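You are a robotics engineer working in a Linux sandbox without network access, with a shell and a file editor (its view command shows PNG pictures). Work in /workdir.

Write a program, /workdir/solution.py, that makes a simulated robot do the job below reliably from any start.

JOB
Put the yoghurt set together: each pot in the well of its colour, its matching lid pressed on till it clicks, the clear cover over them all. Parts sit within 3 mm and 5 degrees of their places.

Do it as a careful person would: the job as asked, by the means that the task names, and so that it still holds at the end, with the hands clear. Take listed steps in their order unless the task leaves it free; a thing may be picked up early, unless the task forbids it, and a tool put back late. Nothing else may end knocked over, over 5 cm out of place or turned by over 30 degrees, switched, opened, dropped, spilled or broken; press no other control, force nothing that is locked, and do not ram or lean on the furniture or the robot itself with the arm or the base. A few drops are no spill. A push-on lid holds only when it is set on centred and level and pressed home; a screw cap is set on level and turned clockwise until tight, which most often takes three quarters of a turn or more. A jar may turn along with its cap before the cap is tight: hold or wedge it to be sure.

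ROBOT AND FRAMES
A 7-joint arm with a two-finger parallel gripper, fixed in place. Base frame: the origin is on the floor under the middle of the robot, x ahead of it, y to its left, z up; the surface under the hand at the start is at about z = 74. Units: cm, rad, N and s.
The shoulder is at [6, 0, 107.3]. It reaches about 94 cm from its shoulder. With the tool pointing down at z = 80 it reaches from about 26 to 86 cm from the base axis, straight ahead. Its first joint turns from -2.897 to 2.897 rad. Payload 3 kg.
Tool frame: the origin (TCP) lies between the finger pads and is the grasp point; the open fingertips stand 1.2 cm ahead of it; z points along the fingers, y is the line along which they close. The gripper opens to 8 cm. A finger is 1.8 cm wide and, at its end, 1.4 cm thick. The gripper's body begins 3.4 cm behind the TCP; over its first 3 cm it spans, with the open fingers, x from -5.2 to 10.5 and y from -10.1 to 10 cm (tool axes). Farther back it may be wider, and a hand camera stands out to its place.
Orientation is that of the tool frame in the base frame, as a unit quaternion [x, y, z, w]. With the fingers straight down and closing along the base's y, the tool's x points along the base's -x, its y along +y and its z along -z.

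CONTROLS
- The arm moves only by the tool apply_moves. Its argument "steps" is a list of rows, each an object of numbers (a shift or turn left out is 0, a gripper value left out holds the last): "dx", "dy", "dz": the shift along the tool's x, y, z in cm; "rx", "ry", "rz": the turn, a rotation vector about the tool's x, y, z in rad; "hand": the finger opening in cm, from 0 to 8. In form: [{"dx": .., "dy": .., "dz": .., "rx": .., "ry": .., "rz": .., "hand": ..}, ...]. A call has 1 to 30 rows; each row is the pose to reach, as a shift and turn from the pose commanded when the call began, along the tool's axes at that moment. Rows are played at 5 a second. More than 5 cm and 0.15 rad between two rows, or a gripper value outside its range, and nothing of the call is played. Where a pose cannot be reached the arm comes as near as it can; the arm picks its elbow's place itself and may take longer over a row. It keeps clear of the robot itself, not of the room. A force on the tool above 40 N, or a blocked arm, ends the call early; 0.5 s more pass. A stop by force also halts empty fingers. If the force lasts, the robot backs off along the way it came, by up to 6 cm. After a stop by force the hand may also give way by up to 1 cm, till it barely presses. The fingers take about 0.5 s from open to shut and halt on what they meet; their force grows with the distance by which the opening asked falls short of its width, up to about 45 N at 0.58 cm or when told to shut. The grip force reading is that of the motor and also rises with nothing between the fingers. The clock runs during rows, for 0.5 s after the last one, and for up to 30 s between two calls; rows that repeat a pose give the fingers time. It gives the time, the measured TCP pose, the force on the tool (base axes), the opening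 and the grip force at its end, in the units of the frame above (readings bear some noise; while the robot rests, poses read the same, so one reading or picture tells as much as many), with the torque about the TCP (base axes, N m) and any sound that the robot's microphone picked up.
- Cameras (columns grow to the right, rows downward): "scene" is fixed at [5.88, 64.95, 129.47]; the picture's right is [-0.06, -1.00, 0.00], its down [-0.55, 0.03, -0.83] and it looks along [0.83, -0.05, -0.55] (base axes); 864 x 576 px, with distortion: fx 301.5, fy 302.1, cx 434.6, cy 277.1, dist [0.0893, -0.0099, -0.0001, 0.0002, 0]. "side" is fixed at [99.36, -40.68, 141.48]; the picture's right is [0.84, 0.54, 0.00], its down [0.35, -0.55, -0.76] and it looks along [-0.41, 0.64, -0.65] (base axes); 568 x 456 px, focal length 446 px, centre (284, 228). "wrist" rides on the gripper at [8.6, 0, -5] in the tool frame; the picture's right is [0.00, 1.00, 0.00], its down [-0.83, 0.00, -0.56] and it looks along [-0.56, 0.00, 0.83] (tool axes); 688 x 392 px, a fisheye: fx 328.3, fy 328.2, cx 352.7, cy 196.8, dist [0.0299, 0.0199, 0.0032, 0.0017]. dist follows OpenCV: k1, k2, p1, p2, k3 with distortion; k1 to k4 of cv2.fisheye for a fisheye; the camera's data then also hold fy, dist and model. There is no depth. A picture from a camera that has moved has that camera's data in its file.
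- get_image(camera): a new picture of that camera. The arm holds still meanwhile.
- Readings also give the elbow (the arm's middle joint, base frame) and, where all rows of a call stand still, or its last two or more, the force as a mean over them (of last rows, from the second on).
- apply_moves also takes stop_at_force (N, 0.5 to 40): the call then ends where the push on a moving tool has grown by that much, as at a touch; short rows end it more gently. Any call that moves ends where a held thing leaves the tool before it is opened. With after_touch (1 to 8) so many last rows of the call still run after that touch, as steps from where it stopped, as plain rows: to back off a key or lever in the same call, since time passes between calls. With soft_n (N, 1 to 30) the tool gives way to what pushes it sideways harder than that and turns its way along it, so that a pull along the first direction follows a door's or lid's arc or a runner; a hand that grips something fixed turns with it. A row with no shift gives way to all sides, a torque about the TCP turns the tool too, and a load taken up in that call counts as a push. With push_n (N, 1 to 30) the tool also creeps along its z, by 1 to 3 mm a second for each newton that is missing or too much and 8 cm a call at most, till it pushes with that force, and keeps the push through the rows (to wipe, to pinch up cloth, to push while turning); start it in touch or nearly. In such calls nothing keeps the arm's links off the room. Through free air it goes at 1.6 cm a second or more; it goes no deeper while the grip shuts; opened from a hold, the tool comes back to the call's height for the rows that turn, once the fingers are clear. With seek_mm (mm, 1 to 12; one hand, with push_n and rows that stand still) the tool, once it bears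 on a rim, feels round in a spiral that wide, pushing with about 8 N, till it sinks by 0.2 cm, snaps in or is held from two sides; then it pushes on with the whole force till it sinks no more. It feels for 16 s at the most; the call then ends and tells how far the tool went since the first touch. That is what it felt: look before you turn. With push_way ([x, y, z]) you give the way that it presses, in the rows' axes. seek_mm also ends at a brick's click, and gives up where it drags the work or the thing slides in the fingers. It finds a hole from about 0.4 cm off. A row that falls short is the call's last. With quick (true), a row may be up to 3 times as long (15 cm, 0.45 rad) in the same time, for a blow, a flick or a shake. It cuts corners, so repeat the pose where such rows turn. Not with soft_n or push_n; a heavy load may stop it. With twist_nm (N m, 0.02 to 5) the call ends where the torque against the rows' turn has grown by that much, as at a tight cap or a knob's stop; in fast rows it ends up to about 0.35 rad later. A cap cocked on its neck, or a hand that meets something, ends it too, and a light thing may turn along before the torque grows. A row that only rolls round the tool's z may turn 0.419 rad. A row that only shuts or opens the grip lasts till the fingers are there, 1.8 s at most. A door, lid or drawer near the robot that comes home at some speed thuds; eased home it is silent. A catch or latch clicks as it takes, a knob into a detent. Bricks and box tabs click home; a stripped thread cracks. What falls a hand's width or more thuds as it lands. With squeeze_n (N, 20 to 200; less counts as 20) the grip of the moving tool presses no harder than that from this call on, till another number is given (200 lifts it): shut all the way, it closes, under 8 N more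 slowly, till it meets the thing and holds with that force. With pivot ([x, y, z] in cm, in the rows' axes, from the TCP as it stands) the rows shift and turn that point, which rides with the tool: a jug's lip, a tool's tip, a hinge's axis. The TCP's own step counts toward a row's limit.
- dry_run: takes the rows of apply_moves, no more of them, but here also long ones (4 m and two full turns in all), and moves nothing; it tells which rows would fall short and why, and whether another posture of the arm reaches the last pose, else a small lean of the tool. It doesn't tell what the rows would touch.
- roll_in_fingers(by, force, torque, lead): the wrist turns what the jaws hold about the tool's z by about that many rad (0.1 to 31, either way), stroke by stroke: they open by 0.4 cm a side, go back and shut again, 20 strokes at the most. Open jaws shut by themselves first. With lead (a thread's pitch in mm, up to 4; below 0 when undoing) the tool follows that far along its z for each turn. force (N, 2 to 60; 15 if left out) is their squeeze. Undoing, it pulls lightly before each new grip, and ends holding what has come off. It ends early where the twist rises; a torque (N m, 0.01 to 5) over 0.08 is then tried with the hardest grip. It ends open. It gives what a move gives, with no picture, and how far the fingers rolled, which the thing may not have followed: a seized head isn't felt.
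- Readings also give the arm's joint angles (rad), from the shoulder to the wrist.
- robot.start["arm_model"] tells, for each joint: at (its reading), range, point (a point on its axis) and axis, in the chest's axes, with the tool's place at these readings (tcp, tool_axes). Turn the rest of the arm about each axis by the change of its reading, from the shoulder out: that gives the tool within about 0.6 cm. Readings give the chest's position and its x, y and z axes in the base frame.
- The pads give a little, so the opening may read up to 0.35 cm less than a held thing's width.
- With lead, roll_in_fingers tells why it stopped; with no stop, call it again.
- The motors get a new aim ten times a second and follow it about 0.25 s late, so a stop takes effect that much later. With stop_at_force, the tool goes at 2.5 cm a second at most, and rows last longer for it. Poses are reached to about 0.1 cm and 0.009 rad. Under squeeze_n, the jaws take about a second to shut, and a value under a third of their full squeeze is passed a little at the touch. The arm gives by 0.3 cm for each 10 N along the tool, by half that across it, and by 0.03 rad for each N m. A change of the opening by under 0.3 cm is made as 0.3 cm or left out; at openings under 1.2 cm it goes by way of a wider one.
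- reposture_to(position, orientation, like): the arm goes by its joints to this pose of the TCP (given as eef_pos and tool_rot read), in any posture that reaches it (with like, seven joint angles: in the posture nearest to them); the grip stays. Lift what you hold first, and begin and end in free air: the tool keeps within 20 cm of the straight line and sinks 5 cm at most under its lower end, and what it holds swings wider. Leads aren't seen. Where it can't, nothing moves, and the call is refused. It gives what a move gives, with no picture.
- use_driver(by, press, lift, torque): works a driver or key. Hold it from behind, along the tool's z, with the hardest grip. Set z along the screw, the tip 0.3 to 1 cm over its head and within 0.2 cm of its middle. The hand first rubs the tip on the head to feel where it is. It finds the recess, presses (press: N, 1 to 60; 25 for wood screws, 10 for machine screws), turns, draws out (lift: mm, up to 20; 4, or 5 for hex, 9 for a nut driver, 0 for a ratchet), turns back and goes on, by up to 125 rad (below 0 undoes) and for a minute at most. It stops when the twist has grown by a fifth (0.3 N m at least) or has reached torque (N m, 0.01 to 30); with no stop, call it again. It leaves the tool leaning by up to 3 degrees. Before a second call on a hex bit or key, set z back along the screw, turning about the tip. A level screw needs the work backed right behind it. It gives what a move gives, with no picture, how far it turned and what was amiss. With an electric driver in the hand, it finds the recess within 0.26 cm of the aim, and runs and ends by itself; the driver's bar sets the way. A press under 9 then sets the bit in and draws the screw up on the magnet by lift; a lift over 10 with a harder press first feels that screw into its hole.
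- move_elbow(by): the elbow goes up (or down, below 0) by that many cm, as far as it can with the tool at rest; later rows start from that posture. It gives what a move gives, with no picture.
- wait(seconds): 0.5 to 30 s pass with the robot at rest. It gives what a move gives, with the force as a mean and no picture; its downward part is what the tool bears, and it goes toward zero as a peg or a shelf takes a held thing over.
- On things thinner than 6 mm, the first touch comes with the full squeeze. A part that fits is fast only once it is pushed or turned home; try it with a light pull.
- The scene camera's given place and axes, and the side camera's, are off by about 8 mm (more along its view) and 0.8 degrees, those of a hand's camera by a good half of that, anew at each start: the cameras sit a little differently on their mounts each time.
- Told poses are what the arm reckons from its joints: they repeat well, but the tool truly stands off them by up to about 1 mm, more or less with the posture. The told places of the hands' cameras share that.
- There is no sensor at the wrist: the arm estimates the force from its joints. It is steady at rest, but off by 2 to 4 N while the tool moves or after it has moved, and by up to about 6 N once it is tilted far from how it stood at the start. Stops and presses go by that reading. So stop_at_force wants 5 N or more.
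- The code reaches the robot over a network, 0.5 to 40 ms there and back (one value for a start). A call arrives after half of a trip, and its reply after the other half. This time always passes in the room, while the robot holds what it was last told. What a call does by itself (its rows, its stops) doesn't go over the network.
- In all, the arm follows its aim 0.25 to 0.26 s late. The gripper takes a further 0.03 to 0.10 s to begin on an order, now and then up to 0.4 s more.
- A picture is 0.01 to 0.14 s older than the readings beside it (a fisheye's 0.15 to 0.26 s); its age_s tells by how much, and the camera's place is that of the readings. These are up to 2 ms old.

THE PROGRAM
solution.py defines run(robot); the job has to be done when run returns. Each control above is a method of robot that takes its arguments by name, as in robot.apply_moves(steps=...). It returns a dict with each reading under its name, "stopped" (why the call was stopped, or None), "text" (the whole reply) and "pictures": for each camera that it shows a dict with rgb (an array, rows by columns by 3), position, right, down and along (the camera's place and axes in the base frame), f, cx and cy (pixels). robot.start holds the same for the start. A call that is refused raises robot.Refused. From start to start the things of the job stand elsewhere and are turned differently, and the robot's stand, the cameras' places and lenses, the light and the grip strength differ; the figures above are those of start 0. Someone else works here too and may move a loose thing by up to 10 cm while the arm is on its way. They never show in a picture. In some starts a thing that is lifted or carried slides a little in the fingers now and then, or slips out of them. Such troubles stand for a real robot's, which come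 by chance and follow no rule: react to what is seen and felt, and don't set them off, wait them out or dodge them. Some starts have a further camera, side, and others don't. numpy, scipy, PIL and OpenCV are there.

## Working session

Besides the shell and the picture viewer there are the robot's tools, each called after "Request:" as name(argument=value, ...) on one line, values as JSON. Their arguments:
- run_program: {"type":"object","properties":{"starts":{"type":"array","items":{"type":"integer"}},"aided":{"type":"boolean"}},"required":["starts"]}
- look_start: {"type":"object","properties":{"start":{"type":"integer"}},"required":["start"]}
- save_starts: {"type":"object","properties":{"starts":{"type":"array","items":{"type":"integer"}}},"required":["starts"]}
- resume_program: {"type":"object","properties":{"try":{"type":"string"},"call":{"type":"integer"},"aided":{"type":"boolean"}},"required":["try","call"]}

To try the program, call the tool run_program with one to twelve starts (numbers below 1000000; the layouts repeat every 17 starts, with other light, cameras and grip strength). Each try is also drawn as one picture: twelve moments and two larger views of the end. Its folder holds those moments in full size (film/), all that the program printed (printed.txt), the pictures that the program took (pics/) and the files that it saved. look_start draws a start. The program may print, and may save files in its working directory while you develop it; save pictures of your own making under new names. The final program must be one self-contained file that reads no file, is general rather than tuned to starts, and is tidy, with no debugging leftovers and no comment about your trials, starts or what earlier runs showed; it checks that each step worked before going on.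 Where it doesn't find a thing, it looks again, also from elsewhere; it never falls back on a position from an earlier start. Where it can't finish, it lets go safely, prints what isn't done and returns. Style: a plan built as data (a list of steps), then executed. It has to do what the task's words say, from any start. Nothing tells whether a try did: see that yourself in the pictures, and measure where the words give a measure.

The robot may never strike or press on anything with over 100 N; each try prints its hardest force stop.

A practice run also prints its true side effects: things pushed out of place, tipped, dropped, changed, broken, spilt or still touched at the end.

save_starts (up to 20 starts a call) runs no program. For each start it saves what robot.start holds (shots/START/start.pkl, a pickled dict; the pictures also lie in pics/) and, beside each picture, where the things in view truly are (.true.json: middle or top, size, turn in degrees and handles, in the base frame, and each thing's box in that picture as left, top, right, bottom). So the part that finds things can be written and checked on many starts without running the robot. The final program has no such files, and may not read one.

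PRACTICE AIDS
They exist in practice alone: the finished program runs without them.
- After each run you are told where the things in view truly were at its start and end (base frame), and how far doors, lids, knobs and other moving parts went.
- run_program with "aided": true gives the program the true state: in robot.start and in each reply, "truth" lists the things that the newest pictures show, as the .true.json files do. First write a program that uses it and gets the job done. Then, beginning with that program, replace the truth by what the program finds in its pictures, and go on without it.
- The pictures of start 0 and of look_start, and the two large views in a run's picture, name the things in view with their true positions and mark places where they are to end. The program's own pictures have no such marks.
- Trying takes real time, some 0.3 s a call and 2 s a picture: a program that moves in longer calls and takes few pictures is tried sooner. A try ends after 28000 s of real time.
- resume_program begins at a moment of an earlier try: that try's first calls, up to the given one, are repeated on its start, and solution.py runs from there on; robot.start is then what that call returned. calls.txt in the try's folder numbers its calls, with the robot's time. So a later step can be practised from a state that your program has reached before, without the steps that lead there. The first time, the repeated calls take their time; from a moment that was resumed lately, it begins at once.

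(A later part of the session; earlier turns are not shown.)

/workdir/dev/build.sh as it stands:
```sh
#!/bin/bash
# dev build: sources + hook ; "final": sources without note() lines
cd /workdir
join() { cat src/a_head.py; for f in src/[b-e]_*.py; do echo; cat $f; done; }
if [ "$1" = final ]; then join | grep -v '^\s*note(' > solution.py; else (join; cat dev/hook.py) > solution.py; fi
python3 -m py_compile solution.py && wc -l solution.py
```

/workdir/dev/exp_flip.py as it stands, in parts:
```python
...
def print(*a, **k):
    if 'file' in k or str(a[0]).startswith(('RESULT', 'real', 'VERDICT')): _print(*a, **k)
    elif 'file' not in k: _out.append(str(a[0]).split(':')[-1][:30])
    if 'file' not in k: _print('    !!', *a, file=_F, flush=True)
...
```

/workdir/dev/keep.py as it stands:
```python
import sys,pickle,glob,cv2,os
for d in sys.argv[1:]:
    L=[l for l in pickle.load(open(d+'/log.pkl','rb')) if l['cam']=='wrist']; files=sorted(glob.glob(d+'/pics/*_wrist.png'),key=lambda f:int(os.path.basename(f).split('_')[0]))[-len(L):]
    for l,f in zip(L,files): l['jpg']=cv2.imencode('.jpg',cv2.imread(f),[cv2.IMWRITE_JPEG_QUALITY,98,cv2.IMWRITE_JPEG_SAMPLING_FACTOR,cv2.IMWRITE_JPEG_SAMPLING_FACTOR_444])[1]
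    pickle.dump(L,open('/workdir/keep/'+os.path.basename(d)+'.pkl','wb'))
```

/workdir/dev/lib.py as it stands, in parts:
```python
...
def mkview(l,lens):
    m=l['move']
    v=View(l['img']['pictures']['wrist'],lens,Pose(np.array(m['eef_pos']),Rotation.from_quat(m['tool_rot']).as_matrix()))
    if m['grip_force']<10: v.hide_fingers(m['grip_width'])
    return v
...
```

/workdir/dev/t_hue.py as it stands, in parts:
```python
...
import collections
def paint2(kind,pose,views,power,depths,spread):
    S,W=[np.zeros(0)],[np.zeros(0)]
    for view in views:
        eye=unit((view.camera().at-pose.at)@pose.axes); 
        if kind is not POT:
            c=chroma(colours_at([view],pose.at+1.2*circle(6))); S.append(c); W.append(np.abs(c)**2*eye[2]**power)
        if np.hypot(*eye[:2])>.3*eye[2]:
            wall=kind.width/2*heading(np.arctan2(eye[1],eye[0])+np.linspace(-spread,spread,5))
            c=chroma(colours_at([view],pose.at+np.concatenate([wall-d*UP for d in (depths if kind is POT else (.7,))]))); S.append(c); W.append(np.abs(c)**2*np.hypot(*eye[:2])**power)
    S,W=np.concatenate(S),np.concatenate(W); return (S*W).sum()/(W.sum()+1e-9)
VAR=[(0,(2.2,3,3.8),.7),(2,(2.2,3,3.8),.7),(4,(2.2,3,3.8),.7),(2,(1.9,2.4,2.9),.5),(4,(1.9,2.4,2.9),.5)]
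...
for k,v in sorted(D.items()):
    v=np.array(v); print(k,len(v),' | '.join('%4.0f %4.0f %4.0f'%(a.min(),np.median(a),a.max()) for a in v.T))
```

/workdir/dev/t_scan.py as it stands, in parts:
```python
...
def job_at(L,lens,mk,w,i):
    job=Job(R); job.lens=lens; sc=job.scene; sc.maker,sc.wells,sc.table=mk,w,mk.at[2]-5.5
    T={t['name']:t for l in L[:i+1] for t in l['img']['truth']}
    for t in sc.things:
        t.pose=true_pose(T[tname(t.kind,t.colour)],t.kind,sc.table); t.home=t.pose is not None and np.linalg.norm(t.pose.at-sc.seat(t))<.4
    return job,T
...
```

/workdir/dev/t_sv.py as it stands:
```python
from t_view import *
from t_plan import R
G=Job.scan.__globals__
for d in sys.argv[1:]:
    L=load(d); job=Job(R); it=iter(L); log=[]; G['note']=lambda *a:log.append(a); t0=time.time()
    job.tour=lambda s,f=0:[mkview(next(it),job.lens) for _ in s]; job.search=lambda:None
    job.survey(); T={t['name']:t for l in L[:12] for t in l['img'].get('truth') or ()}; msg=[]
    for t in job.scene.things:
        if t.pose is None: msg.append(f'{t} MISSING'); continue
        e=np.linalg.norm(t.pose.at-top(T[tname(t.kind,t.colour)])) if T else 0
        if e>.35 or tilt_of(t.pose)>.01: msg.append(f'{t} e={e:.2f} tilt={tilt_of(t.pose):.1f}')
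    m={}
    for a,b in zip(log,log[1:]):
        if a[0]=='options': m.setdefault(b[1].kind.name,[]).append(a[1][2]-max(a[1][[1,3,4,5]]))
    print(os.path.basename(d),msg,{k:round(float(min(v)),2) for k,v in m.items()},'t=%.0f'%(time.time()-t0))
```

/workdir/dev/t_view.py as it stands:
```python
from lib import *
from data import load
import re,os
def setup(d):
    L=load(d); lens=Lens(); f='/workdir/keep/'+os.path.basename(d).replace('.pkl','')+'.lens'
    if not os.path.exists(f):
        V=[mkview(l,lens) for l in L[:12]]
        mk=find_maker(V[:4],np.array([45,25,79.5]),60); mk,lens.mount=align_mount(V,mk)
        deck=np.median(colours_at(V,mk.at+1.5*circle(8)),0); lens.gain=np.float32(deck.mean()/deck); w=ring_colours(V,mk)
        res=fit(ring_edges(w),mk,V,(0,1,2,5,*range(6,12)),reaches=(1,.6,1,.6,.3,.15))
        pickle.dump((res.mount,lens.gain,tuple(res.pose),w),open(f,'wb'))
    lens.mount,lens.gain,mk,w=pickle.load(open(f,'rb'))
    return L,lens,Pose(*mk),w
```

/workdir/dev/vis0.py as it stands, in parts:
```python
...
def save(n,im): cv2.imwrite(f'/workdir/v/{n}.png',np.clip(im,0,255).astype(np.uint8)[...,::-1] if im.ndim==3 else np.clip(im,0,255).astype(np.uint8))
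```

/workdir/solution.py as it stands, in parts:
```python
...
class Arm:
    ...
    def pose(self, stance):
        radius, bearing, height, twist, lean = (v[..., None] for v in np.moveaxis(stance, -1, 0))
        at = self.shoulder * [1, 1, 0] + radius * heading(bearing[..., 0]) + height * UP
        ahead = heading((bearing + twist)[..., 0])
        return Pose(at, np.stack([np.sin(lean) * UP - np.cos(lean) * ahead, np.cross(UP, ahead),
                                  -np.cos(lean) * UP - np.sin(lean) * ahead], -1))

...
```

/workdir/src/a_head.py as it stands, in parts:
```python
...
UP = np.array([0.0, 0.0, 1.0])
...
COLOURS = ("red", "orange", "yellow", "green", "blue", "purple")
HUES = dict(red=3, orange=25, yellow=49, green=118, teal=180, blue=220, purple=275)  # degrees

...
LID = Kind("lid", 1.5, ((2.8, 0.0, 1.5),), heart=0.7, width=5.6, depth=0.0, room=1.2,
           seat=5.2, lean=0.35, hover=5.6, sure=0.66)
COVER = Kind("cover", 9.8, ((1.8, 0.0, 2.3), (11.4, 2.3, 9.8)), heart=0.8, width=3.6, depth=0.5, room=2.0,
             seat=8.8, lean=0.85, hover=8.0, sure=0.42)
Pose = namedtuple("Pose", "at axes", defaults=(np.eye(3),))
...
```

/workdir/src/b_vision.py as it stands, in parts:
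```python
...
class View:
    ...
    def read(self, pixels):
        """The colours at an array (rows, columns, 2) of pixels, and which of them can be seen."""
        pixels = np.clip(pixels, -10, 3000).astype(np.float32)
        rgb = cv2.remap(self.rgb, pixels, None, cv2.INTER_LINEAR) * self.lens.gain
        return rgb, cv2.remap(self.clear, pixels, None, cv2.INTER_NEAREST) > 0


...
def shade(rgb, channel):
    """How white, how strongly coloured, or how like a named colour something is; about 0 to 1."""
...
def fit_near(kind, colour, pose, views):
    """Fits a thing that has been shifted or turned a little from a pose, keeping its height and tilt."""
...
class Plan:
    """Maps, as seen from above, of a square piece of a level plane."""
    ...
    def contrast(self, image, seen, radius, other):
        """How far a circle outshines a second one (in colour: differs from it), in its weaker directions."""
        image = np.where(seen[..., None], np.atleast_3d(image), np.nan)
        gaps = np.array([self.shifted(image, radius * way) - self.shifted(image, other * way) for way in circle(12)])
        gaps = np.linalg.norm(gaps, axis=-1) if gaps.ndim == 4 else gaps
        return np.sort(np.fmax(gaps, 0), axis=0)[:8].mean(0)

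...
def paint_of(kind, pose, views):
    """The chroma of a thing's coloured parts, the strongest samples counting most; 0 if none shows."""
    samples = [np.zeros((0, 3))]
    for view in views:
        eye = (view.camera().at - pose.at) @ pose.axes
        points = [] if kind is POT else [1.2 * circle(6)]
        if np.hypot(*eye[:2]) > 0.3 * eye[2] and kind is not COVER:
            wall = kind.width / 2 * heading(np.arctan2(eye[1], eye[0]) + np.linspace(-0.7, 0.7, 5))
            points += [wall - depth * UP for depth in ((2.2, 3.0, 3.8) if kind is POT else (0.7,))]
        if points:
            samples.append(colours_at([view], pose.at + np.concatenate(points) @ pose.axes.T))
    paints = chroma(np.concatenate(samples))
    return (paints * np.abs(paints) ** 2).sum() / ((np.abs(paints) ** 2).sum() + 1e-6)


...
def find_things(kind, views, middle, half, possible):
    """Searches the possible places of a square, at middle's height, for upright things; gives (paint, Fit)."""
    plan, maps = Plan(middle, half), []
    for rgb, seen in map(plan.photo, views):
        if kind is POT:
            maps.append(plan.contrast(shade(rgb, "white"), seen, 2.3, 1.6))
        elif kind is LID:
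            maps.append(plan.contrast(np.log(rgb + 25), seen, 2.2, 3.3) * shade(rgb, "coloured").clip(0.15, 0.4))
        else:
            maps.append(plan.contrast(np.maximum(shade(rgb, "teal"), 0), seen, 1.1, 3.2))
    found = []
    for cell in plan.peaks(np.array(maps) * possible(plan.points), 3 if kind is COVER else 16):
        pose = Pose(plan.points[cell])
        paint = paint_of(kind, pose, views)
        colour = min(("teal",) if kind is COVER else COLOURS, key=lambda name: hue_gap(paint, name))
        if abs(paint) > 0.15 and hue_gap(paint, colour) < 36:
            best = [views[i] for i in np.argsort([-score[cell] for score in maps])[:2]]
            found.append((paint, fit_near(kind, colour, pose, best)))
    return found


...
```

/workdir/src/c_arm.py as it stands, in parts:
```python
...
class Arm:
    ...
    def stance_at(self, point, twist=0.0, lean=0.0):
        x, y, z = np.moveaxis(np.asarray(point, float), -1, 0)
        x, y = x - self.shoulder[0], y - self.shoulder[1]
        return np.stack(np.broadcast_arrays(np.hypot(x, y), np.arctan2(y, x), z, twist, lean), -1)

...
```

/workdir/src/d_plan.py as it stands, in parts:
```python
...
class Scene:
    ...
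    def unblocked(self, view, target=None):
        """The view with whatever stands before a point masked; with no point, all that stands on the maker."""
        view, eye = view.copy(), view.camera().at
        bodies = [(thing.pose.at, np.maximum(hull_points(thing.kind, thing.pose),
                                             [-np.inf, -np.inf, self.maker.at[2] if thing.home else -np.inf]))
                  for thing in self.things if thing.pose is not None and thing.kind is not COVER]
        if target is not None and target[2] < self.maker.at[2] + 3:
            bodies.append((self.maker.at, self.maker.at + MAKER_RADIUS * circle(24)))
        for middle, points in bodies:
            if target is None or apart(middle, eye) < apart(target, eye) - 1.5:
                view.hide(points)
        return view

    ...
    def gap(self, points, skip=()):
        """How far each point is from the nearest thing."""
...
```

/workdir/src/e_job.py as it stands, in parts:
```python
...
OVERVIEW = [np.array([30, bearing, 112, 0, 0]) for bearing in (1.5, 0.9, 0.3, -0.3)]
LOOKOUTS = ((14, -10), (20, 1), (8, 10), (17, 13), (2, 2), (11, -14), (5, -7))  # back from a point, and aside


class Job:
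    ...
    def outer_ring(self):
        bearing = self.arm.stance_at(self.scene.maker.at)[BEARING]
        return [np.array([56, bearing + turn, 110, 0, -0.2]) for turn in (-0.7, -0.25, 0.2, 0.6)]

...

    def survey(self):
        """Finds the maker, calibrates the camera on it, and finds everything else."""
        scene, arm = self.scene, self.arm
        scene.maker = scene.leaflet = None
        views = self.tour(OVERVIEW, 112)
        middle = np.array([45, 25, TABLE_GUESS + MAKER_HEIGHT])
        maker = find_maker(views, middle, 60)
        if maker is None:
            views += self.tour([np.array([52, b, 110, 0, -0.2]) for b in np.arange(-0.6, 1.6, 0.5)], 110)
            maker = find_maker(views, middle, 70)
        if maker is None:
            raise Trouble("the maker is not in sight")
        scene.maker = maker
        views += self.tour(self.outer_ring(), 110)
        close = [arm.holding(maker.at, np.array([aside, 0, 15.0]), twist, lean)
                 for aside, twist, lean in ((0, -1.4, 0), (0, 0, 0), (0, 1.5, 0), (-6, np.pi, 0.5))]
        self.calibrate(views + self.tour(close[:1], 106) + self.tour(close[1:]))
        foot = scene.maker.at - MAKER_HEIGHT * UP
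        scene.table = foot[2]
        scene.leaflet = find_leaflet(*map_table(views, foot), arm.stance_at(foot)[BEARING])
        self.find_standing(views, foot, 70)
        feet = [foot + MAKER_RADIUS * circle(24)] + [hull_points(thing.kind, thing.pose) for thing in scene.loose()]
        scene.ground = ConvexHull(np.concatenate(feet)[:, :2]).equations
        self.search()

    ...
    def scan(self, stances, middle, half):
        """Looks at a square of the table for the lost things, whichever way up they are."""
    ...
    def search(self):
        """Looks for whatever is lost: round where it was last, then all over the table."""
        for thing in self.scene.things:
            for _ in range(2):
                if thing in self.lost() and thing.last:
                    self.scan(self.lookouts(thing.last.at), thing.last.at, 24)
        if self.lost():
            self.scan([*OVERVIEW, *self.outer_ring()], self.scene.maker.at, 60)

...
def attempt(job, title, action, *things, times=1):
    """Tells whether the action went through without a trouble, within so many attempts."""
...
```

```bash
cd /workdir/dev; python3 - <<'E'
s=open('t_hue.py').read()
s=s.replace("def paint2(kind,pose,views,power,depths,spread):","def paint2(kind,pose,views,power,depths,spread,obl,win):").replace(">.3*eye[2]",">obl*eye[2]")
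s=s.replace("S,W=np.concatenate(S),np.concatenate(W); return","S,W=np.concatenate(S),np.concatenate(W); A=np.abs(np.angle(S[:,None]*S.conj()))<win; W=W*A[np.argmax(A@W)]; return").replace("[np.zeros(0)],[np.zeros(0)]","[np.zeros(1)],[np.zeros(1)]")
s=s.replace("VAR=[","VAR=[(0,(1.9,2.4,2.9),.5,.3,9),(0,(1.9,2.4,2.9),.5,.45,9),(0,(1.9,2.4,2.9),.5,.45,.35),(0,(1.9,2.4,2.9),.5,.45,.6),(0,(1.7,2.0,2.3),.5,.45,9)]#")
s=s.replace("print(k,","(k[0]=='pot' or k[1] in('green','purple')) and print(k,").replace("[::2]","")
open('t_hue.py','w').write(s)
E
OMP_NUM_THREADS=1 python3 t_hue.py
```

```text
('lid', 'green', False) 22   -8    2   11 |   -8    3   11 |   -8    3   11 |   -8    3   11 |   -8    3   11
('lid', 'green', True) 25   -6    2   12 |   -4    2   15 |   -4    2   15 |   -4    2   15 |   -4    2   15
('lid', 'purple', False) 22  -11   -1    8 |  -11   -1    8 |  -11   -1    8 |  -11   -1    8 |  -11   -1    8
('lid', 'purple', True) 56  -12   -0   15 |  -15   -1   12 |  -15   -1   12 |  -15   -1   12 |  -15   -1   12
('pot', 'blue', False) 22    3    6   10 |    3    6   10 |    3    6   10 |    3    6   10 |    2    5   10
('pot', 'blue', True) 8    4    7   11 |    4    7   11 |    4    7   11 |    4    7   11 |    3    6   10
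('pot', 'green', False) 22  -28   -3   10 |  -28   -3   10 |  -28   -3   10 |  -28   -3   10 |  -27   -2   11
('pot', 'green', True) 14  -25   -5    4 |  -16   -5    4 |  -16   -5    4 |  -16   -5    4 |  -14   -4    6
('pot', 'orange', False) 22   -3    0    3 |   -3    0    3 |   -3    0    3 |   -3    0    3 |   -3    1    3
('pot', 'orange', True) 17   -1    1    3 |   -1    1    3 |   -1    1    3 |   -1    1    3 |   -1    1    4
('pot', 'purple', False) 22   -8   -1   11 |   -8   -1   11 |   -8   -1   11 |   -8   -1   11 |   -8   -1   10
('pot', 'purple', True) 12   -7    2    7 |   -7    2    7 |   -7    2    7 |   -7    2    7 |   -8    1    6
('pot', 'red', False) 22   -2    2    4 |   -2    2    4 |   -2    2    4 |   -2    2    4 |   -2    2    4
('pot', 'red', True) 9    0    3    5 |    0    3    5 |    0    3    5 |    0    3    5 |   -0    2    5
('pot', 'yellow', False) 22   -8   -2    2 |   -8   -2    2 |   -8   -2    2 |   -8   -2    2 |   -8   -2    2
('pot', 'yellow', True) 11   -8   -2    1 |   -8   -2    1 |   -8   -2    1 |   -8   -2    1 |   -7   -1    1
```

```bash
cd /workdir && export OMP_NUM_THREADS=1 && python3 - <<'E'
def sub(p,a,b):
    s=open(p).read(); assert s.count(a)==1,(p,a); open(p,'w').write(s.replace(a,b))
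sub('src/b_vision.py','> 0.3 * eye[2] and','> 0.4 * eye[2] and')
sub('src/b_vision.py','np.linspace(-0.7, 0.7, 5)','np.linspace(-0.5, 0.5, 5)')
sub('src/b_vision.py','(2.2, 3.0, 3.8)','(1.8, 2.3, 2.8)')
sub('src/a_head.py','green=118','green=113')
E
cd dev; (timeout 570 python3 t_sv.py ../keep/01*.pkl > /tmp/a.txt &); timeout 570 python3 t_sv.py ../keep/02*.pkl | cut -c1-70; sleep 80; cut -c1-70 /tmp/a.txt | grep -v "\[\]"; wc -l /tmp/a.txt
```

```text
020_start1001.pkl [] {'cover': 0.51, 'pot': 0.24, 'lid': 0.24} t=11
020_start1002.pkl [] {'cover': 0.45, 'pot': 0.29, 'lid': 0.16} t=10
020_start1006.pkl [] {'cover': 0.58, 'pot': 0.33, 'lid': 0.27} t=11
020_start1014.pkl [] {'cover': 0.42, 'pot': 0.33, 'lid': 0.2} t=10
020_start1015.pkl [] {'cover': 0.51, 'pot': 0.3, 'lid': 0.21} t=11
020_start1019.pkl [] {'cover': 0.37, 'pot': 0.21, 'lid': 0.28} t=11
021_start87.pkl [] {'cover': 0.69, 'pot': 0.25, 'lid': 0.18} t=12
021_start88.pkl [] {'cover': 0.61, 'pot': 0.31, 'lid': 0.21} t=10
021_start89.pkl [] {'cover': 0.46, 'pot': 0.21, 'lid': 0.25} t=11
021_start90.pkl [] {'cover': 0.45, 'pot': 0.31, 'lid': 0.2} t=10
021_start91.pkl ['orange lid MISSING'] {'cover': 0.47, 'pot': 0.27, 'l
021_start92.pkl [] {'cover': 0.44, 'pot': 0.17, 'lid': 0.23} t=11
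021_start93.pkl [] {'cover': 0.49, 'pot': 0.25, 'lid': 0.26} t=11
021_start94.pkl [] {'cover': 0.61, 'pot': 0.26, 'lid': 0.21} t=11
20 /tmp/a.txt
```

```bash
cd /workdir/dev && export OMP_NUM_THREADS=1 && timeout 570 python3 t_scan2.py pot,lid ../keep/017*.pkl ../keep/018*.pkl ../keep/021_start{87,88,89,90,91,92,93}.pkl | cut -c1-200
```

```text
017_start64 n=14 bad=0 cpu=3.4 
017_start65 n=16 bad=0 cpu=3.4 
017_start67 n=17 bad=0 cpu=3.8 
017_start70 n=30 bad=0 cpu=3.8 
017_start71 n=19 bad=0 cpu=4.2 
017_start75 n=24 bad=0 cpu=3.8 
018_start76 n=1 bad=0 cpu=4.2 
018_start77 n=7 bad=0 cpu=3.6 
018_start78 n=12 bad=0 cpu=4.5 
018_start79 n=10 bad=0 cpu=4.5 
018_start80 n=8 bad=1 cpu=5.6 39 purple pot 0 z83.0 NONE 0.54
018_start83 n=12 bad=0 cpu=5.1 
018_start85 n=10 bad=0 cpu=4.3 
018_start86 n=6 bad=0 cpu=3.2 
021_start87 n=2 bad=0 cpu=3.9 
021_start88 n=4 bad=0 cpu=3.5 
021_start89 n=7 bad=0 cpu=3.6 
021_start90 n=5 bad=0 cpu=3.4 
021_start91 n=5 bad=0 cpu=3.2 
021_start92 n=9 bad=4 cpu=5.2 64 blue lid 180 z0.7 NONE 0.53; 120 blue lid 180 z0.7 NONE 0.00; 169 blue lid 180 z0.7 NONE 0.00; 214 blue lid 180 z0.7 NONE 0.51
021_start93 n=2 bad=0 cpu=2.9 
```

```bash
cd /workdir/dev && export OMP_NUM_THREADS=1 && grep -n "orange lid" ../runs/021_start91/moves.txt | head -12; cat > t.py <<'E'
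from t_scan import *
d='../keep/021_start91.pkl'; L,lens,mk,w=setup(d)
job,T=job_at(L,lens,mk,w,11); tr=T['orange pot lid']; print(tr['centre'],tr['tilt'])
V=[mkview(l,lens) for l in L[:8]]; c=top(tr)
plan=Plan(c,6); rows=[]
for v,(rgb,seen) in zip(V,map(plan.photo,V)):
    a=plan.contrast(np.log(rgb+25),seen,2.2,3.3); b=shade(rgb,'coloured'); n=a.shape[0]//2
    if seen.mean()>.3:
        print(a[n,n],b[n,n],rgb[n,n],rgb[n+12,n],rgb[n,n+12],seen.mean(),fit_near(LID,'orange',Pose(c),[v]).share)
        rows.append(cv2.resize(rgb.clip(0,255).astype(np.uint8),None,fx=8,fy=8))
save('a',np.hstack(rows))
E
python3 t.py
```

```text
172:    # found orange lid [9.88, 45.04, 75.58] 0.71 5.99 0.00
215:    # check orange lid False 0.84 32 [-0.03, -0.06, 0.0]
384:    # check orange lid False 0.97 33 [-0.07, 0.02, 0.0]
434:    # check orange lid False 0.93 41 [-0.03, -0.01, 0.0]
449:    # check orange lid False 0.84 31 [0.02, 0.0, 0.0]
523:    # take orange lid orange lid 1.58 [45.22, 1.48, 75.58, 1.22, 0.0] [48.49, 39.47, 84.78]
526:    # check orange lid True 0.92 86 [0.02, 0.02, 0.0]
529:    # DROP orange lid 3 14
532:    !! press the orange lid on: test drop of the orange lid
543:    # lying orange lid [9.85, 43.63, 75.58] 0.00 0.83
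544:    # take orange lid orange lid 1.58 [43.8, 1.48, 75.58, 0.0, 0.0] [48.49, 39.47, 84.78]
548:    # check orange lid True 0.86 79 [-0.0, -0.01, 0.0]
[9.9, 45.1, 74.7] 0
0.21588813 0.41453183 [251.783 187.357 125.529] [204.631 170.897 133.488] [219.724 189.106 154.499] 1.0 1.0
0.060572747 0.17532542 [251.883 233.204 199.197] [235.917 206.572 176.597] [249.44  221.643 189.637] 1.0 0.7352941176470589
0.057797775 0.17628618 [252.273 227.043 198.512] [235.257 208.248 182.591] [247.382 221.664 194.283] 0.685625 0.9166666666666666
```

View /workdir/v/a.png

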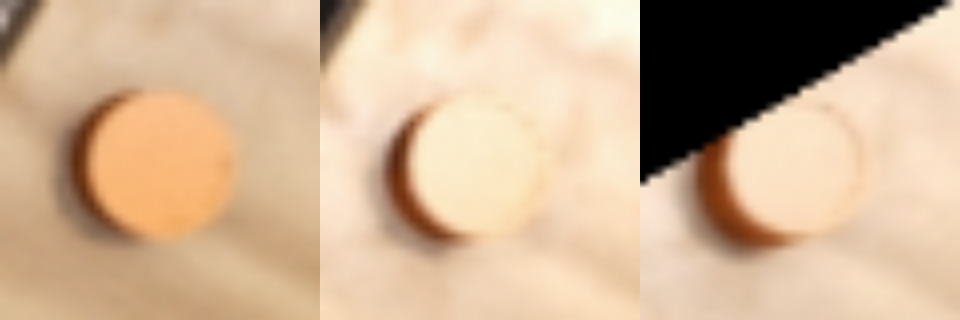

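```bash
cd /workdir && python3 - <<'E'
def sub(p,a,b):
    s=open(p).read(); assert s.count(a)==1,(p,a); open(p,'w').write(s.replace(a,b))
p='src/e_job.py'
sub(p,'''LOOKOUTS = ((14, -10), (20, 1), (8, 10), (17, 13), (2, 2), (11, -14), (5, -7))  # back from a point, and aside
''','''LOOKOUTS = ((14, -10), (20, 1), (8, 10), (17, 13), (2, 2), (11, -14), (5, -7), (22, 6))  # back from a point, and aside
''')
sub(p,'''    def survey(self):
''','''    def sweep(self):
        """Stances from which the whole table can be seen; other ones each time."""
        back, side = next(self.lookout_offsets)
        return [stance + [back / 2, side / 50, 0, 0, 0] for stance in (*OVERVIEW, *self.outer_ring())]

    def survey(self):
''')
sub(p,'self.scan([*OVERVIEW, *self.outer_ring()], self.scene.maker.at, 60)','self.scan(self.sweep(), self.scene.maker.at, 60)')
E
dev/build.sh; cat >> solution.py <<'E'

def execute(job, plan):
    for t in (job.scene.things[3], job.scene.things[7], job.scene.things[12]):
        was = t.pose; t.pose = None; job.search(); print(t, t.pose and (t.pose.at - was.at).round(2))
    for _ in range(5):
        for s in job.sweep(): attempt(job, 'sweep', job.travel, s)
    for s in plan: s.thing.home = True
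E
```

```text
1555 solution.py
```

Request:
run_program(starts=[88,89,91,98], aided=true)

```text
start 88: the program ran to its end; ended at 226 s after 131 calls; force stops 0; side effects: none; picture: runs/022_start88/film.png
truly, at the start (base frame, cm): yoghurt maker middle [51.2, 9.0, 76.7], turned -89.0 degrees; red stoneware pot middle [27.9, 24.1, 77.5], turned 91.0 degrees; orange stoneware pot middle [61.3, 37.1, 77.5], turned 147.0 degrees; yellow stoneware pot middle [36.0, 55.2, 77.5], turned -91.0 degrees; green stoneware pot middle [44.2, 55.0, 77.5], turned 31.0 degrees; blue stoneware pot middle [52.6, 33.4, 77.5], turned 2.0 degrees; purple stoneware pot middle [38.8, 35.7, 77.5], turned -82.0 degrees; clear dome cover middle [62.7, -18.2, 78.9], turned -156.0 degrees; red pot lid middle [34.5, -5.6, 74.7], turned 173.0 degrees; orange pot lid middle [78.0, 44.3, 74.7], turned 119.0 degrees; yellow pot lid middle [32.0, 8.3, 74.7], turned 81.0 degrees; green pot lid middle [50.8, -40.3, 74.7], turned 68.0 degrees; blue pot lid middle [44.7, -28.5, 74.7], turned -41.0 degrees; purple pot lid middle [38.9, 26.8, 74.7], turned 37.0 degrees
truly, at the end (base frame, cm): yoghurt maker middle [51.2, 9.0, 76.7], turned -89.0 degrees; red stoneware pot middle [27.9, 24.1, 77.5], turned 91.0 degrees; orange stoneware pot middle [61.3, 37.1, 77.5], turned 147.0 degrees; yellow stoneware pot middle [36.0, 55.2, 77.5], turned -91.0 degrees; green stoneware pot middle [44.2, 55.0, 77.5], turned 31.0 degrees; blue stoneware pot middle [52.6, 33.4, 77.5], turned 2.0 degrees; purple stoneware pot middle [38.8, 35.7, 77.5], turned -82.0 degrees; clear dome cover middle [62.7, -18.2, 78.9], turned -156.0 degrees; red pot lid middle [34.5, -5.6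, 74.7], turned 173.0 degrees; orange pot lid middle [78.0, 44.3, 74.7], turned 119.0 degrees; yellow pot lid middle [32.0, 8.3, 74.7], turned 81.0 degrees; green pot lid middle [50.8, -40.3, 74.7], turned 68.0 degrees; blue pot lid middle [44.7, -28.5, 74.7], turned -41.0 degrees; purple pot lid middle [38.9, 26.8, 74.7], turned 37.0 degrees
green pot [-0.02 -0.    0.  ]
orange lid [-0.03  0.05  0.  ]
cover [0.05 0.02 0.  ]
The set is together.
real 247 s, cpu 24 s, calls 130, pictures 36
VERDICT [('red stoneware pot', [-17.0, 11.61, -3.3], 0), ('red pot lid', [-10.53, -10.89, -9.3], 0), ('orange stoneware pot', [6.61, 21.8, -3.3], 0), ('orange pot lid', [23.31, 29.0, -9.3], 0), ('yellow stoneware pot', [-11.49, 40.03, -3.3], 0), ('yellow pot lid', [-12.0, -0.57, -9.3], 0), ('green stoneware pot', [-6.87, 38.8, -3.3], 0), ('green pot lid', [-0.53, -42.1, -9.3], 0), ('blue stoneware pot', [1.53, 17.2, -3.3], 0), ('blue pot lid', [-6.63, -30.3, -9.3], 0), ('purple stoneware pot', [-8.69, 20.53, -3.3], 0), ('purple pot lid', [-8.59, 11.63, -9.3], 0), ('cover', [11.5, -27.2, -4.5], 0)]

start 89: the program ran to its end; ended at 229 s after 135 calls; force stops 0; side effects: none; picture: runs/022_start89/film.png
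truly, at the start (base frame, cm): yoghurt maker middle [40.3, 64.9, 76.7], turned 179.0 degrees; red stoneware pot middle [-4.2, 58.3, 77.5], turned 83.0 degrees; orange stoneware pot middle [5.5, 82.3, 77.5], turned 45.0 degrees; yellow stoneware pot middle [15.9, 45.1, 77.5], turned -175.0 degrees; green stoneware pot middle [8.1, 73.6, 77.5], turned -164.0 degrees; blue stoneware pot middle [18.3, 54.8, 77.5], turned -44.0 degrees; purple stoneware pot middle [16.1, 68.1, 77.5], turned -52.0 degrees; clear dome cover middle [69.9, 57.4, 78.9], turned -13.0 degrees; red pot lid middle [48.1, 46.3, 74.7], turned 100.0 degrees; orange pot lid middle [36.9, 47.6, 74.7], turned -173.0 degrees; yellow pot lid middle [5.8, 65.5, 74.7], turned 74.0 degrees; green pot lid middle [78.9, 36.9, 74.7], turned -52.0 degrees; blue pot lid middle [64.5, 38.7, 74.7], turned 158.0 degrees; purple pot lid middle [7.1, 48.3, 74.7], turned 164.0 degrees
truly, at the end (base frame, cm): yoghurt maker middle [40.3, 64.9, 76.7], turned 179.0 degrees; red stoneware pot middle [-4.2, 58.3, 77.5], turned 83.0 degrees; orange stoneware pot middle [5.5, 82.3, 77.5], turned 45.0 degrees; yellow stoneware pot middle [15.9, 45.1, 77.5], turned -175.0 degrees; green stoneware pot middle [8.1, 73.6, 77.5], turned -164.0 degrees; blue stoneware pot middle [18.3, 54.8, 77.5], turned -44.0 degrees; purple stoneware pot middle [16.1, 68.1, 77.5], turned -52.0 degrees; clear dome cover middle [69.9, 57.4, 78.9], turned -13.0 degrees; red pot lid middle [48.1, 46.3, 74.7], turned 100.0 degrees; orange pot lid middle [36.9, 47.6, 74.7], turned -173.0 degrees; yellow pot lid middle [5.8, 65.5, 74.7], turned 74.0 degrees; green pot lid middle [78.9, 36.9, 74.7], turned -52.0 degrees; blue pot lid middle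 [64.5, 38.7, 74.7], turned 158.0 degrees; purple pot lid middle [7.1, 48.3, 74.7], turned 164.0 degrees
green pot [0.03 0.   0.  ]
orange lid [ 0.06 -0.01  0.  ]
cover [-0.02  0.01  0.  ]
The set is together.
real 249 s, cpu 23 s, calls 134, pictures 36
VERDICT [('red stoneware pot', [-37.3, -6.73, -3.3], 0), ('red pot lid', [4.31, -12.3, -9.3], 0), ('orange stoneware pot', [-28.63, 13.69, -3.3], 0), ('orange pot lid', [-3.27, -10.1, -9.3], 0), ('yellow stoneware pot', [-18.1, -16.31, -3.3], 0), ('yellow pot lid', [-27.3, 0.47, -9.3], 0), ('green stoneware pot', [-25.0, 8.57, -3.3], 0), ('green pot lid', [32.43, -24.29, -9.3], 0), ('blue stoneware pot', [-15.7, -6.61, -3.3], 0), ('blue pot lid', [20.71, -19.9, -9.3], 0), ('purple stoneware pot', [-17.0, 3.07, -3.3], 0), ('purple pot lid', [-26.9, -13.11, -9.3], 0), ('cover', [29.6, -7.5, -4.5], 0)]

start 91: the program ran to its end; ended at 297 s after 149 calls; force stops 0; side effects: none; picture: runs/022_start91/film.png
truly, at the start (base frame, cm): yoghurt maker middle [47.5, 32.3, 76.7], turned 142.0 degrees; red stoneware pot middle [11.2, 62.2, 77.5], turned -136.0 degrees; orange stoneware pot middle [42.2, 59.6, 77.5], turned 170.0 degrees; yellow stoneware pot middle [20.4, 67.7, 77.5], turned -171.0 degrees; green stoneware pot middle [47.3, 78.6, 77.5], turned 178.0 degrees; blue stoneware pot middle [64.8, 44.7, 77.5], turned 2.0 degrees; purple stoneware pot middle [55.7, 49.9, 77.5], turned 37.0 degrees; clear dome cover middle [79.5, 25.9, 78.9], turned -34.0 degrees; red pot lid middle [58.3, 16.3, 74.7], turned -23.0 degrees; orange pot lid middle [9.9, 45.1, 74.7], turned -91.0 degrees; yellow pot lid middle [26.3, 33.5, 74.7], turned 38.0 degrees; green pot lid middle [77.1, 5.1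, 74.7], turned -46.0 degrees; blue pot lid middle [64.9, 12.1, 74.7], turned -123.0 degrees; purple pot lid middle [28.1, 51.9, 74.7], turned -170.0 degrees
truly, at the end (base frame, cm): yoghurt maker middle [47.5, 32.3, 76.7], turned 142.0 degrees; red stoneware pot middle [11.2, 62.2, 77.5], turned -136.0 degrees; orange stoneware pot middle [42.2, 59.6, 77.5], turned 170.0 degrees; yellow stoneware pot middle [20.4, 67.7, 77.5], turned -171.0 degrees; green stoneware pot middle [47.3, 78.6, 77.5], turned 178.0 degrees; blue stoneware pot middle [64.8, 44.7, 77.5], turned 2.0 degrees; purple stoneware pot middle [55.7, 49.9, 77.5], turned 37.0 degrees; clear dome cover middle [79.5, 25.9, 78.9], turned -34.0 degrees; red pot lid middle [58.3, 16.3, 74.7], turned -23.0 degrees; orange pot lid middle [9.9, 45.1, 74.7], turned -91.0 degrees; yellow pot lid middle [26.3, 33.5, 74.7], turned 38.0 degrees; green pot lid middle [77.1, 5.1, 74.7], turned -46.0 degrees; blue pot lid middle [64.9, 12.1, 74.7], turned -123.0 degrees; purple pot lid middle [28.1, 51.9, 74.7], turned -170.0 degrees
green pot [-0.02 -0.01  0.  ]
orange lid None
cover [0.03 0.01 0.  ]
The set is together.
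real 361 s, cpu 79 s, calls 148, pictures 44
VERDICT [('red stoneware pot', [-30.63, 25.47, -3.3], 0), ('red pot lid', [8.1, -9.32, -9.3], 0), ('orange stoneware pot', [-2.6, 20.62, -3.3], 0), ('orange pot lid', [-30.47, 11.8, -9.3], 0), ('yellow stoneware pot', [-21.43, 30.97, -3.3], 0), ('yellow pot lid', [-14.07, 0.2, -9.3], 0), ('green stoneware pot', [-1.2, 39.17, -3.3], 0), ('green pot lid', [23.93, -22.77, -9.3], 0), ('blue stoneware pot', [10.62, 9.7, -3.3], 0), ('blue pot lid', [11.73, -15.77, -9.3], 0), ('purple stoneware pot', [3.77, 11.93, -3.3], 0), ('purple pot lid', [-13.73, 15.17, -9.3], 0), ('cover', [32.0, -6.4, -4.5], 0)]

start 98: the program ran to its end; ended at 225 s after 134 calls; force stops 0; side effects: none; picture: runs/022_start98/film.png
truly, at the start (base frame, cm): yoghurt maker middle [71.8, 16.5, 76.7], turned -50.0 degrees; red stoneware pot middle [45.7, 36.2, 77.5], turned -77.0 degrees; orange stoneware pot middle [55.3, 41.2, 77.5], turned -175.0 degrees; yellow stoneware pot middle [55.0, 29.7, 77.5], turned 110.0 degrees; green stoneware pot middle [29.3, 37.4, 77.5], turned 7.0 degrees; blue stoneware pot middle [67.1, 59.0, 77.5], turned 13.0 degrees; purple stoneware pot middle [59.6, 65.3, 77.5], turned -132.0 degrees; clear dome cover middle [91.9, -11.4, 78.9], turned 127.0 degrees; red pot lid middle [52.2, 8.9, 74.7], turned 12.0 degrees; orange pot lid middle [62.6, 46.5, 74.7], turned -96.0 degrees; yellow pot lid middle [37.6, 47.6, 74.7], turned -17.0 degrees; green pot lid middle [75.4, -22.1, 74.7], turned -48.0 degrees; blue pot lid middle [61.2, -4.3, 74.7], turned 172.0 degrees; purple pot lid middle [45.9, 23.9, 74.7], turned -156.0 degrees
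truly, at the end (base frame, cm): yoghurt maker middle [71.8, 16.5, 76.7], turned -50.0 degrees; red stoneware pot middle [45.7, 36.2, 77.5], turned -77.0 degrees; orange stoneware pot middle [55.3, 41.2, 77.5], turned -175.0 degrees; yellow stoneware pot middle [55.0, 29.7, 77.5], turned 110.0 degrees; green stoneware pot middle [29.3, 37.4, 77.5], turned 7.0 degrees; blue stoneware pot middle [67.1, 59.0, 77.5], turned 13.0 degrees; purple stoneware pot middle [59.6, 65.3, 77.5], turned -132.0 degrees; clear dome cover middle [91.9, -11.4, 78.9], turned 127.0 degrees; red pot lid middle [52.2, 8.9, 74.7], turned 12.0 degrees; orange pot lid middle [62.6, 46.5, 74.7], turned -96.0 degrees; yellow pot lid middle [37.6, 47.6, 74.7], turned -17.0 degrees; green pot lid middle [75.4, -22.1, 74.7], turned -48.0 degrees; blue pot lid middle [61.2, -4.3, 74.7], turned 172.0 degrees; purple pot lid middle [45.9, 23.9, 74.7], turned -156.0 degrees
green pot [0.02 0.03 0.  ]
orange lid [-0.03 -0.    0.  ]
cover [0.15 0.01 0.  ]
The set is together.
real 249 s, cpu 22 s, calls 133, pictures 36
VERDICT [('red stoneware pot', [-21.47, 14.18, -3.3], 0), ('red pot lid', [-12.51, -6.35, -9.3], 0), ('orange stoneware pot', [-11.87, 19.18, -3.3], 0), ('orange pot lid', [-7.95, 22.91, -9.3], 0), ('yellow stoneware pot', [-12.17, 7.68, -3.3], 0), ('yellow pot lid', [-29.57, 25.58, -9.3], 0), ('green stoneware pot', [-35.73, 18.44, -3.3], 0), ('green pot lid', [2.35, -31.51, -9.3], 0), ('blue stoneware pot', [-3.45, 35.41, -3.3], 0), ('blue pot lid', [-8.14, -14.03, -9.3], 0), ('purple stoneware pot', [-10.95, 41.71, -3.3], 0), ('purple pot lid', [-19.13, 4.94, -9.3], 0), ('cover', [20.1, -27.9, -4.5], 0)]
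```

```bash
cd /workdir && python3 dev/keep.py runs/022_start91; cd dev && export OMP_NUM_THREADS=1; grep -n -E "picture|found|fallen" ../runs/022_start91/moves.txt | sed -n '26,60p' | cut -c1-90 | tr '\n' ';'; echo; cat > t.py <<'E'
from t_scan import *
out=[]
for d,a,b in (('../keep/021_start91.pkl',0,8),('../keep/022_start91.pkl',0,8),('../keep/022_start91.pkl',28,36)):
  L,lens,mk,w=setup(d)
  job,T=job_at(L,lens,mk,w,11); tr=T['orange pot lid']; t=job.scene.things[7]; t.pose=None
  V=[mkview(l,lens) for l in L[a:b]]; c=top(tr)
  plan=Plan(c,6); rows=[]
  for v,(rgb,seen) in zip(V,map(plan.photo,V)):
    a=plan.contrast(np.log(rgb+25),seen,2.2,3.3); b=shade(rgb,'coloured'); n=a.shape[0]//2
    if seen.mean()>.3:
        r=fit_near(LID,'orange',Pose(c),[v]); print('%.2f %.2f seen %.2f share %.2f'%(a[n,n],b[n,n],seen.mean(),r.share),r.count,r.pose.at)
        out.append(cv2.resize(rgb.clip(0,255).astype(np.uint8),None,fx=3,fy=3))
  F=find_things(LID,V,[*mk.at[:2],75.55],70,lambda tops:(job.scene.gap(tops-1.5*UP)>.8)&(job.arm.stance_at(tops)[...,0]<104))
  for p,r in F: print('    ',r.pose.at.round(1),'%.2f'%r.share,r.count,'%.2f %.0f'%(abs(p),np.degrees(np.angle(p))))
save('a',np.hstack(out))
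E
python3 t.py
```

```text
56:31 picture 13;58:33 picture 14;60:35 picture 15;63:38 picture 16;65:40 picture 17;67:42 picture 18;69:44 picture 19;87:    # fallen orange [40.98, 57.34, 77.26] 0 0.00 0 None;88:    # fallen orange [55.48, 16.34, 74.86] 0 0.52 62 [54.68, 15.22, 76.41];89:    # fallen orange [58.48, 43.84, 74.86] 0 0.52 62 [54.68, 15.22, 76.41];90:    # fallen orange [50.48, 48.34, 74.86] 0 0.52 62 [54.68, 15.22, 76.41];91:    # fallen orange [52.98, 54.84, 77.26] 0 0.52 62 [54.68, 15.22, 76.41];92:    # fallen orange [33.98, 26.34, 74.86] 0 0.52 62 [54.68, 15.22, 76.41];94:46 picture 20;97:49 picture 21;99:51 picture 22;101:53 picture 23;103:55 picture 24;105:57 picture 25;107:59 picture 26;109:61 picture 27;122:    # found green pot [47.33, 78.57, 81.06] 0.84 3.86 0.00;129:    # fallen orange [40.98, 57.34, 77.26] 0 0.00 0 None;130:    # fallen orange [43.98, 61.34, 74.86] 0 0.40 50 [39.99, 55.96, 83.62];131:    # fallen orange [55.48, 15.84, 76.06] 0 0.40 50 [39.99, 55.96, 83.62];132:    # fallen orange [55.48, 56.34, 74.86] 0 0.52 76 [55.47, 54.52, 73.81];133:    # fallen orange [50.48, 48.34, 74.86] 0 0.52 76 [55.47, 54.52, 73.81];134:    # fallen orange [57.98, 44.34, 76.06] 0 0.54 47 [54.81, 41.26, 82.38];137:63 picture 28;140:66 picture 29;142:68 picture 30;144:70 picture 31;147:73 picture 32;149:75 picture 33;151:77 picture 34;
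0.22 0.41 seen 1.00 share 1.00 32 [ 9.958 45.076 75.5  ]
0.06 0.18 seen 1.00 share 0.74 25 [ 9.927 45.093 75.5  ]
0.06 0.18 seen 0.69 share 0.92 22 [ 9.895 44.846 75.5  ]
     [22.8 64.3 75.6] 0.51 35 0.37 32
     [13.4 59.2 75.6] 0.59 40 0.43 18
     [50.1 74.4 75.6] 0.53 36 0.35 35
     [53.  48.2 75.6] 0.50 34 0.32 19
     [48.  72.3 75.6] 0.49 33 0.36 31
     [69.9 46.6 75.6] 0.57 39 0.42 -135
     [38.8 20.6 75.6] 0.56 38 0.32 31
     [57.8 56.2 75.6] 0.47 32 0.23 9
     [57.9 56.2 75.6] 0.47 32 0.33 26
     [12.7 66.4 75.6] 0.41 28 0.53 11
     [60.7 46.7 75.6] 0.46 31 0.31 28
     [37.7 21.5 75.6] 0.45 30 0.31 32
     [ 7.4 66.6 75.6] 0.38 26 0.36 19
     [44.7 57.6 75.6] 0.47 32 0.41 27
0.22 0.41 seen 1.00 share 1.00 32 [ 9.969 45.047 75.5  ]
0.06 0.17 seen 1.00 share 0.68 23 [ 9.886 45.03  75.5  ]
0.06 0.17 seen 0.70 share 0.96 24 [ 9.862 44.907 75.5  ]
     [22.7 64.2 75.6] 0.51 35 0.37 32
     [13.4 59.1 75.6] 0.59 40 0.44 18
     [48.8 75.4 75.6] 0.51 35 0.34 40
     [53.  48.1 75.6] 0.50 34 0.32 20
     [47.4 72.4 75.6] 0.47 32 0.35 31
     [69.9 46.6 75.6] 0.56 38 0.43 -136
     [39.3 21.2 75.6] 0.47 31 0.31 32
     [57.7 56.3 75.6] 0.53 36 0.24 13
     [57.8 56.4 75.6] 0.49 33 0.33 27
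     [11.6 66.5 75.6] 0.38 26 0.53 11
     [59.9 47.  75.6] 0.47 32 0.31 29
     [36.3 22.9 75.6] 0.42 28 0.31 33
     [ 7.4 66.5 75.6] 0.34 23 0.38 18
     [18.8 71.1 75.6] 0.49 33 0.49 42
     [44.3 58.1 75.6] 0.47 32 0.41 28
0.23 0.40 seen 1.00 share 0.87 27 [ 9.966 45.092 75.5  ]
0.07 0.18 seen 1.00 share 0.69 22 [ 9.874 45.035 75.5  ]
0.06 0.12 seen 0.90 share 0.68 23 [ 9.831 44.777 75.5  ]
     [23.1 64.8 75.6] 0.49 33 0.38 33
     [49.6 75.1 75.6] 0.50 34 0.35 35
     [13.5 59.2 75.6] 0.53 36 0.41 19
     [53.2 78.8 75.6] 0.47 32 0.32 45
     [ 7.7 66.3 75.6] 0.39 23 0.52 13
     [52.6 47.8 75.6] 0.54 36 0.31 20
     [19.7 69.4 75.6] 0.49 33 0.54 43
     [61.2 55.1 75.6] 0.43 29 0.23 14
     [39.8 21.3 75.6] 0.56 36 0.31 32
     [46.1 71.6 75.6] 0.47 32 0.35 32
     [59.7 51.3 75.6] 0.37 25 0.18 -16
     [55.1 85.2 75.6] 0.53 36 0.34 35
     [57.9 45.5 75.6] 0.49 33 0.30 29
     [49.5 62.5 75.6] 0.41 28 0.38 31
     [68.1 47.5 75.6] 0.50 34 0.35 -134
```

```bash
cd /workdir && python3 - <<'E'
def sub(p,a,b):
    s=open(p).read(); assert s.count(a)==1,(p,a); open(p,'w').write(s.replace(a,b))
p='src/e_job.py'
sub(p,'''            found = []
            for paint, result in sorted(find_things(kind, views, [*middle[:2], scene.table + kind.height], half,
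                                                    possible), key=lambda entry: -entry[1].share):
''','''            found, shown = [], [scene.unblocked(view) for view in views] if kind is LID else views
            for paint, result in sorted(find_things(kind, shown, [*middle[:2], scene.table + kind.height], half,
                                                    possible), key=lambda entry: -entry[1].share):
''')
sub('src/d_plan.py','with no point, all that stands on the maker."""','with no point, all pots and lids."""')
sub('src/b_vision.py','3 if kind is COVER else 16','3 if kind is COVER else 20')
E
cd dev; export OMP_NUM_THREADS=1; sed -i 's/F=find_things(LID,V,/F=find_things(LID,[job.scene.unblocked(v) for v in V],/; s/  for p,r in F: print/  for i,(p,r) in enumerate(F): r.share>.58 and print/; s/print(.    .,r.pose/print("   ",i,r.pose/' t.py; python3 t.py; sed -i "s/^    m={}/    m={}; lo=sorted(round(a[3],2) for a in log if a[0]=='found' and a[1].kind is LID)[:2]/; s/msg,{k:.*items()}/msg,lo/" t_sv.py;  (timeout 500 python3 t_sv.py ../keep/01*.pkl > /tmp/a.txt &); timeout 500 python3 t_sv.py ../keep/02*.pkl; sleep 70; cat /tmp/a.txt
```

```text
0.22 0.41 seen 1.00 share 1.00 32 [ 9.958 45.076 75.5  ]
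0.06 0.18 seen 1.00 share 0.74 25 [ 9.927 45.093 75.5  ]
0.06 0.18 seen 0.69 share 0.92 22 [ 9.895 44.846 75.5  ]
    4 [13.4 59.2 75.6] 0.67 30 0.30 28
    6 [10.  45.  75.6] 0.82 54 0.32 29
0.22 0.41 seen 1.00 share 1.00 32 [ 9.969 45.047 75.5  ]
0.06 0.17 seen 1.00 share 0.68 23 [ 9.886 45.03  75.5  ]
0.06 0.17 seen 0.70 share 0.96 24 [ 9.862 44.907 75.5  ]
    4 [13.4 59.1 75.6] 0.65 30 0.30 29
    6 [ 9.9 45.  75.6] 0.83 55 0.32 30
0.23 0.40 seen 1.00 share 0.87 27 [ 9.966 45.092 75.5  ]
0.07 0.18 seen 1.00 share 0.69 22 [ 9.874 45.035 75.5  ]
0.06 0.12 seen 0.90 share 0.68 23 [ 9.831 44.777 75.5  ]
    6 [10.  45.1 75.6] 0.75 48 0.32 32
    9 [13.4 59.2 75.6] 0.66 29 0.29 29
020_start1001.pkl [] [np.float64(0.91), np.float64(0.96)] t=13
020_start1002.pkl [] [np.float64(0.91), np.float64(0.97)] t=11
020_start1006.pkl [] [np.float64(0.91), np.float64(0.92)] t=13
020_start1014.pkl [] [np.float64(0.88), np.float64(0.96)] t=12
020_start1015.pkl [] [np.float64(0.9), np.float64(0.95)] t=12
020_start1019.pkl [] [np.float64(0.85), np.float64(0.94)] t=13
021_start87.pkl [] [np.float64(0.82), np.float64(0.98)] t=13
021_start88.pkl [] [np.float64(0.89), np.float64(0.94)] t=12
021_start89.pkl [] [np.float64(0.82), np.float64(0.96)] t=12
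021_start90.pkl [] [np.float64(0.9), np.float64(0.9)] t=13
021_start91.pkl [] [np.float64(0.82), np.float64(0.89)] t=12
021_start92.pkl [] [np.float64(0.87), np.float64(0.94)] t=13
021_start93.pkl [] [np.float64(0.79), np.float64(0.96)] t=12
021_start94.pkl [] [np.float64(0.91), np.float64(0.99)] t=13
022_start91.pkl [] [np.float64(0.83), np.float64(0.89)] t=11
016_start64.pkl [] [np.float64(0.95), np.float64(0.95)] t=13
016_start65.pkl [] [np.float64(0.92), np.float64(0.93)] t=13
016_start67.pkl [] [np.float64(0.91), np.float64(0.95)] t=12
016_start70.pkl [] [np.float64(0.8), np.float64(0.98)] t=13
016_start71.pkl [] [np.float64(0.9), np.float64(0.91)] t=13
016_start75.pkl [] [np.float64(0.9), np.float64(0.96)] t=13
017_start64.pkl [] [np.float64(0.95), np.float64(0.97)] t=13
017_start65.pkl [] [np.float64(0.93), np.float64(0.94)] t=13
017_start67.pkl [] [np.float64(0.72), np.float64(0.94)] t=13
017_start70.pkl [] [np.float64(0.81), np.float64(0.97)] t=13
017_start71.pkl [] [np.float64(0.88), np.float64(0.91)] t=13
017_start75.pkl [] [np.float64(0.91), np.float64(0.94)] t=12
018_start76.pkl [] [np.float64(0.91), np.float64(0.94)] t=12
018_start77.pkl [] [np.float64(0.93), np.float64(0.96)] t=13
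018_start78.pkl [] [np.float64(0.91), np.float64(0.97)] t=13
018_start79.pkl [] [np.float64(0.88), np.float64(0.91)] t=12
018_start80.pkl [] [np.float64(0.88), np.float64(0.97)] t=12
018_start83.pkl [] [np.float64(0.96), np.float64(0.97)] t=11
018_start85.pkl [] [np.float64(0.91), np.float64(0.99)] t=11
018_start86.pkl [] [np.float64(0.88), np.float64(0.94)] t=13
```

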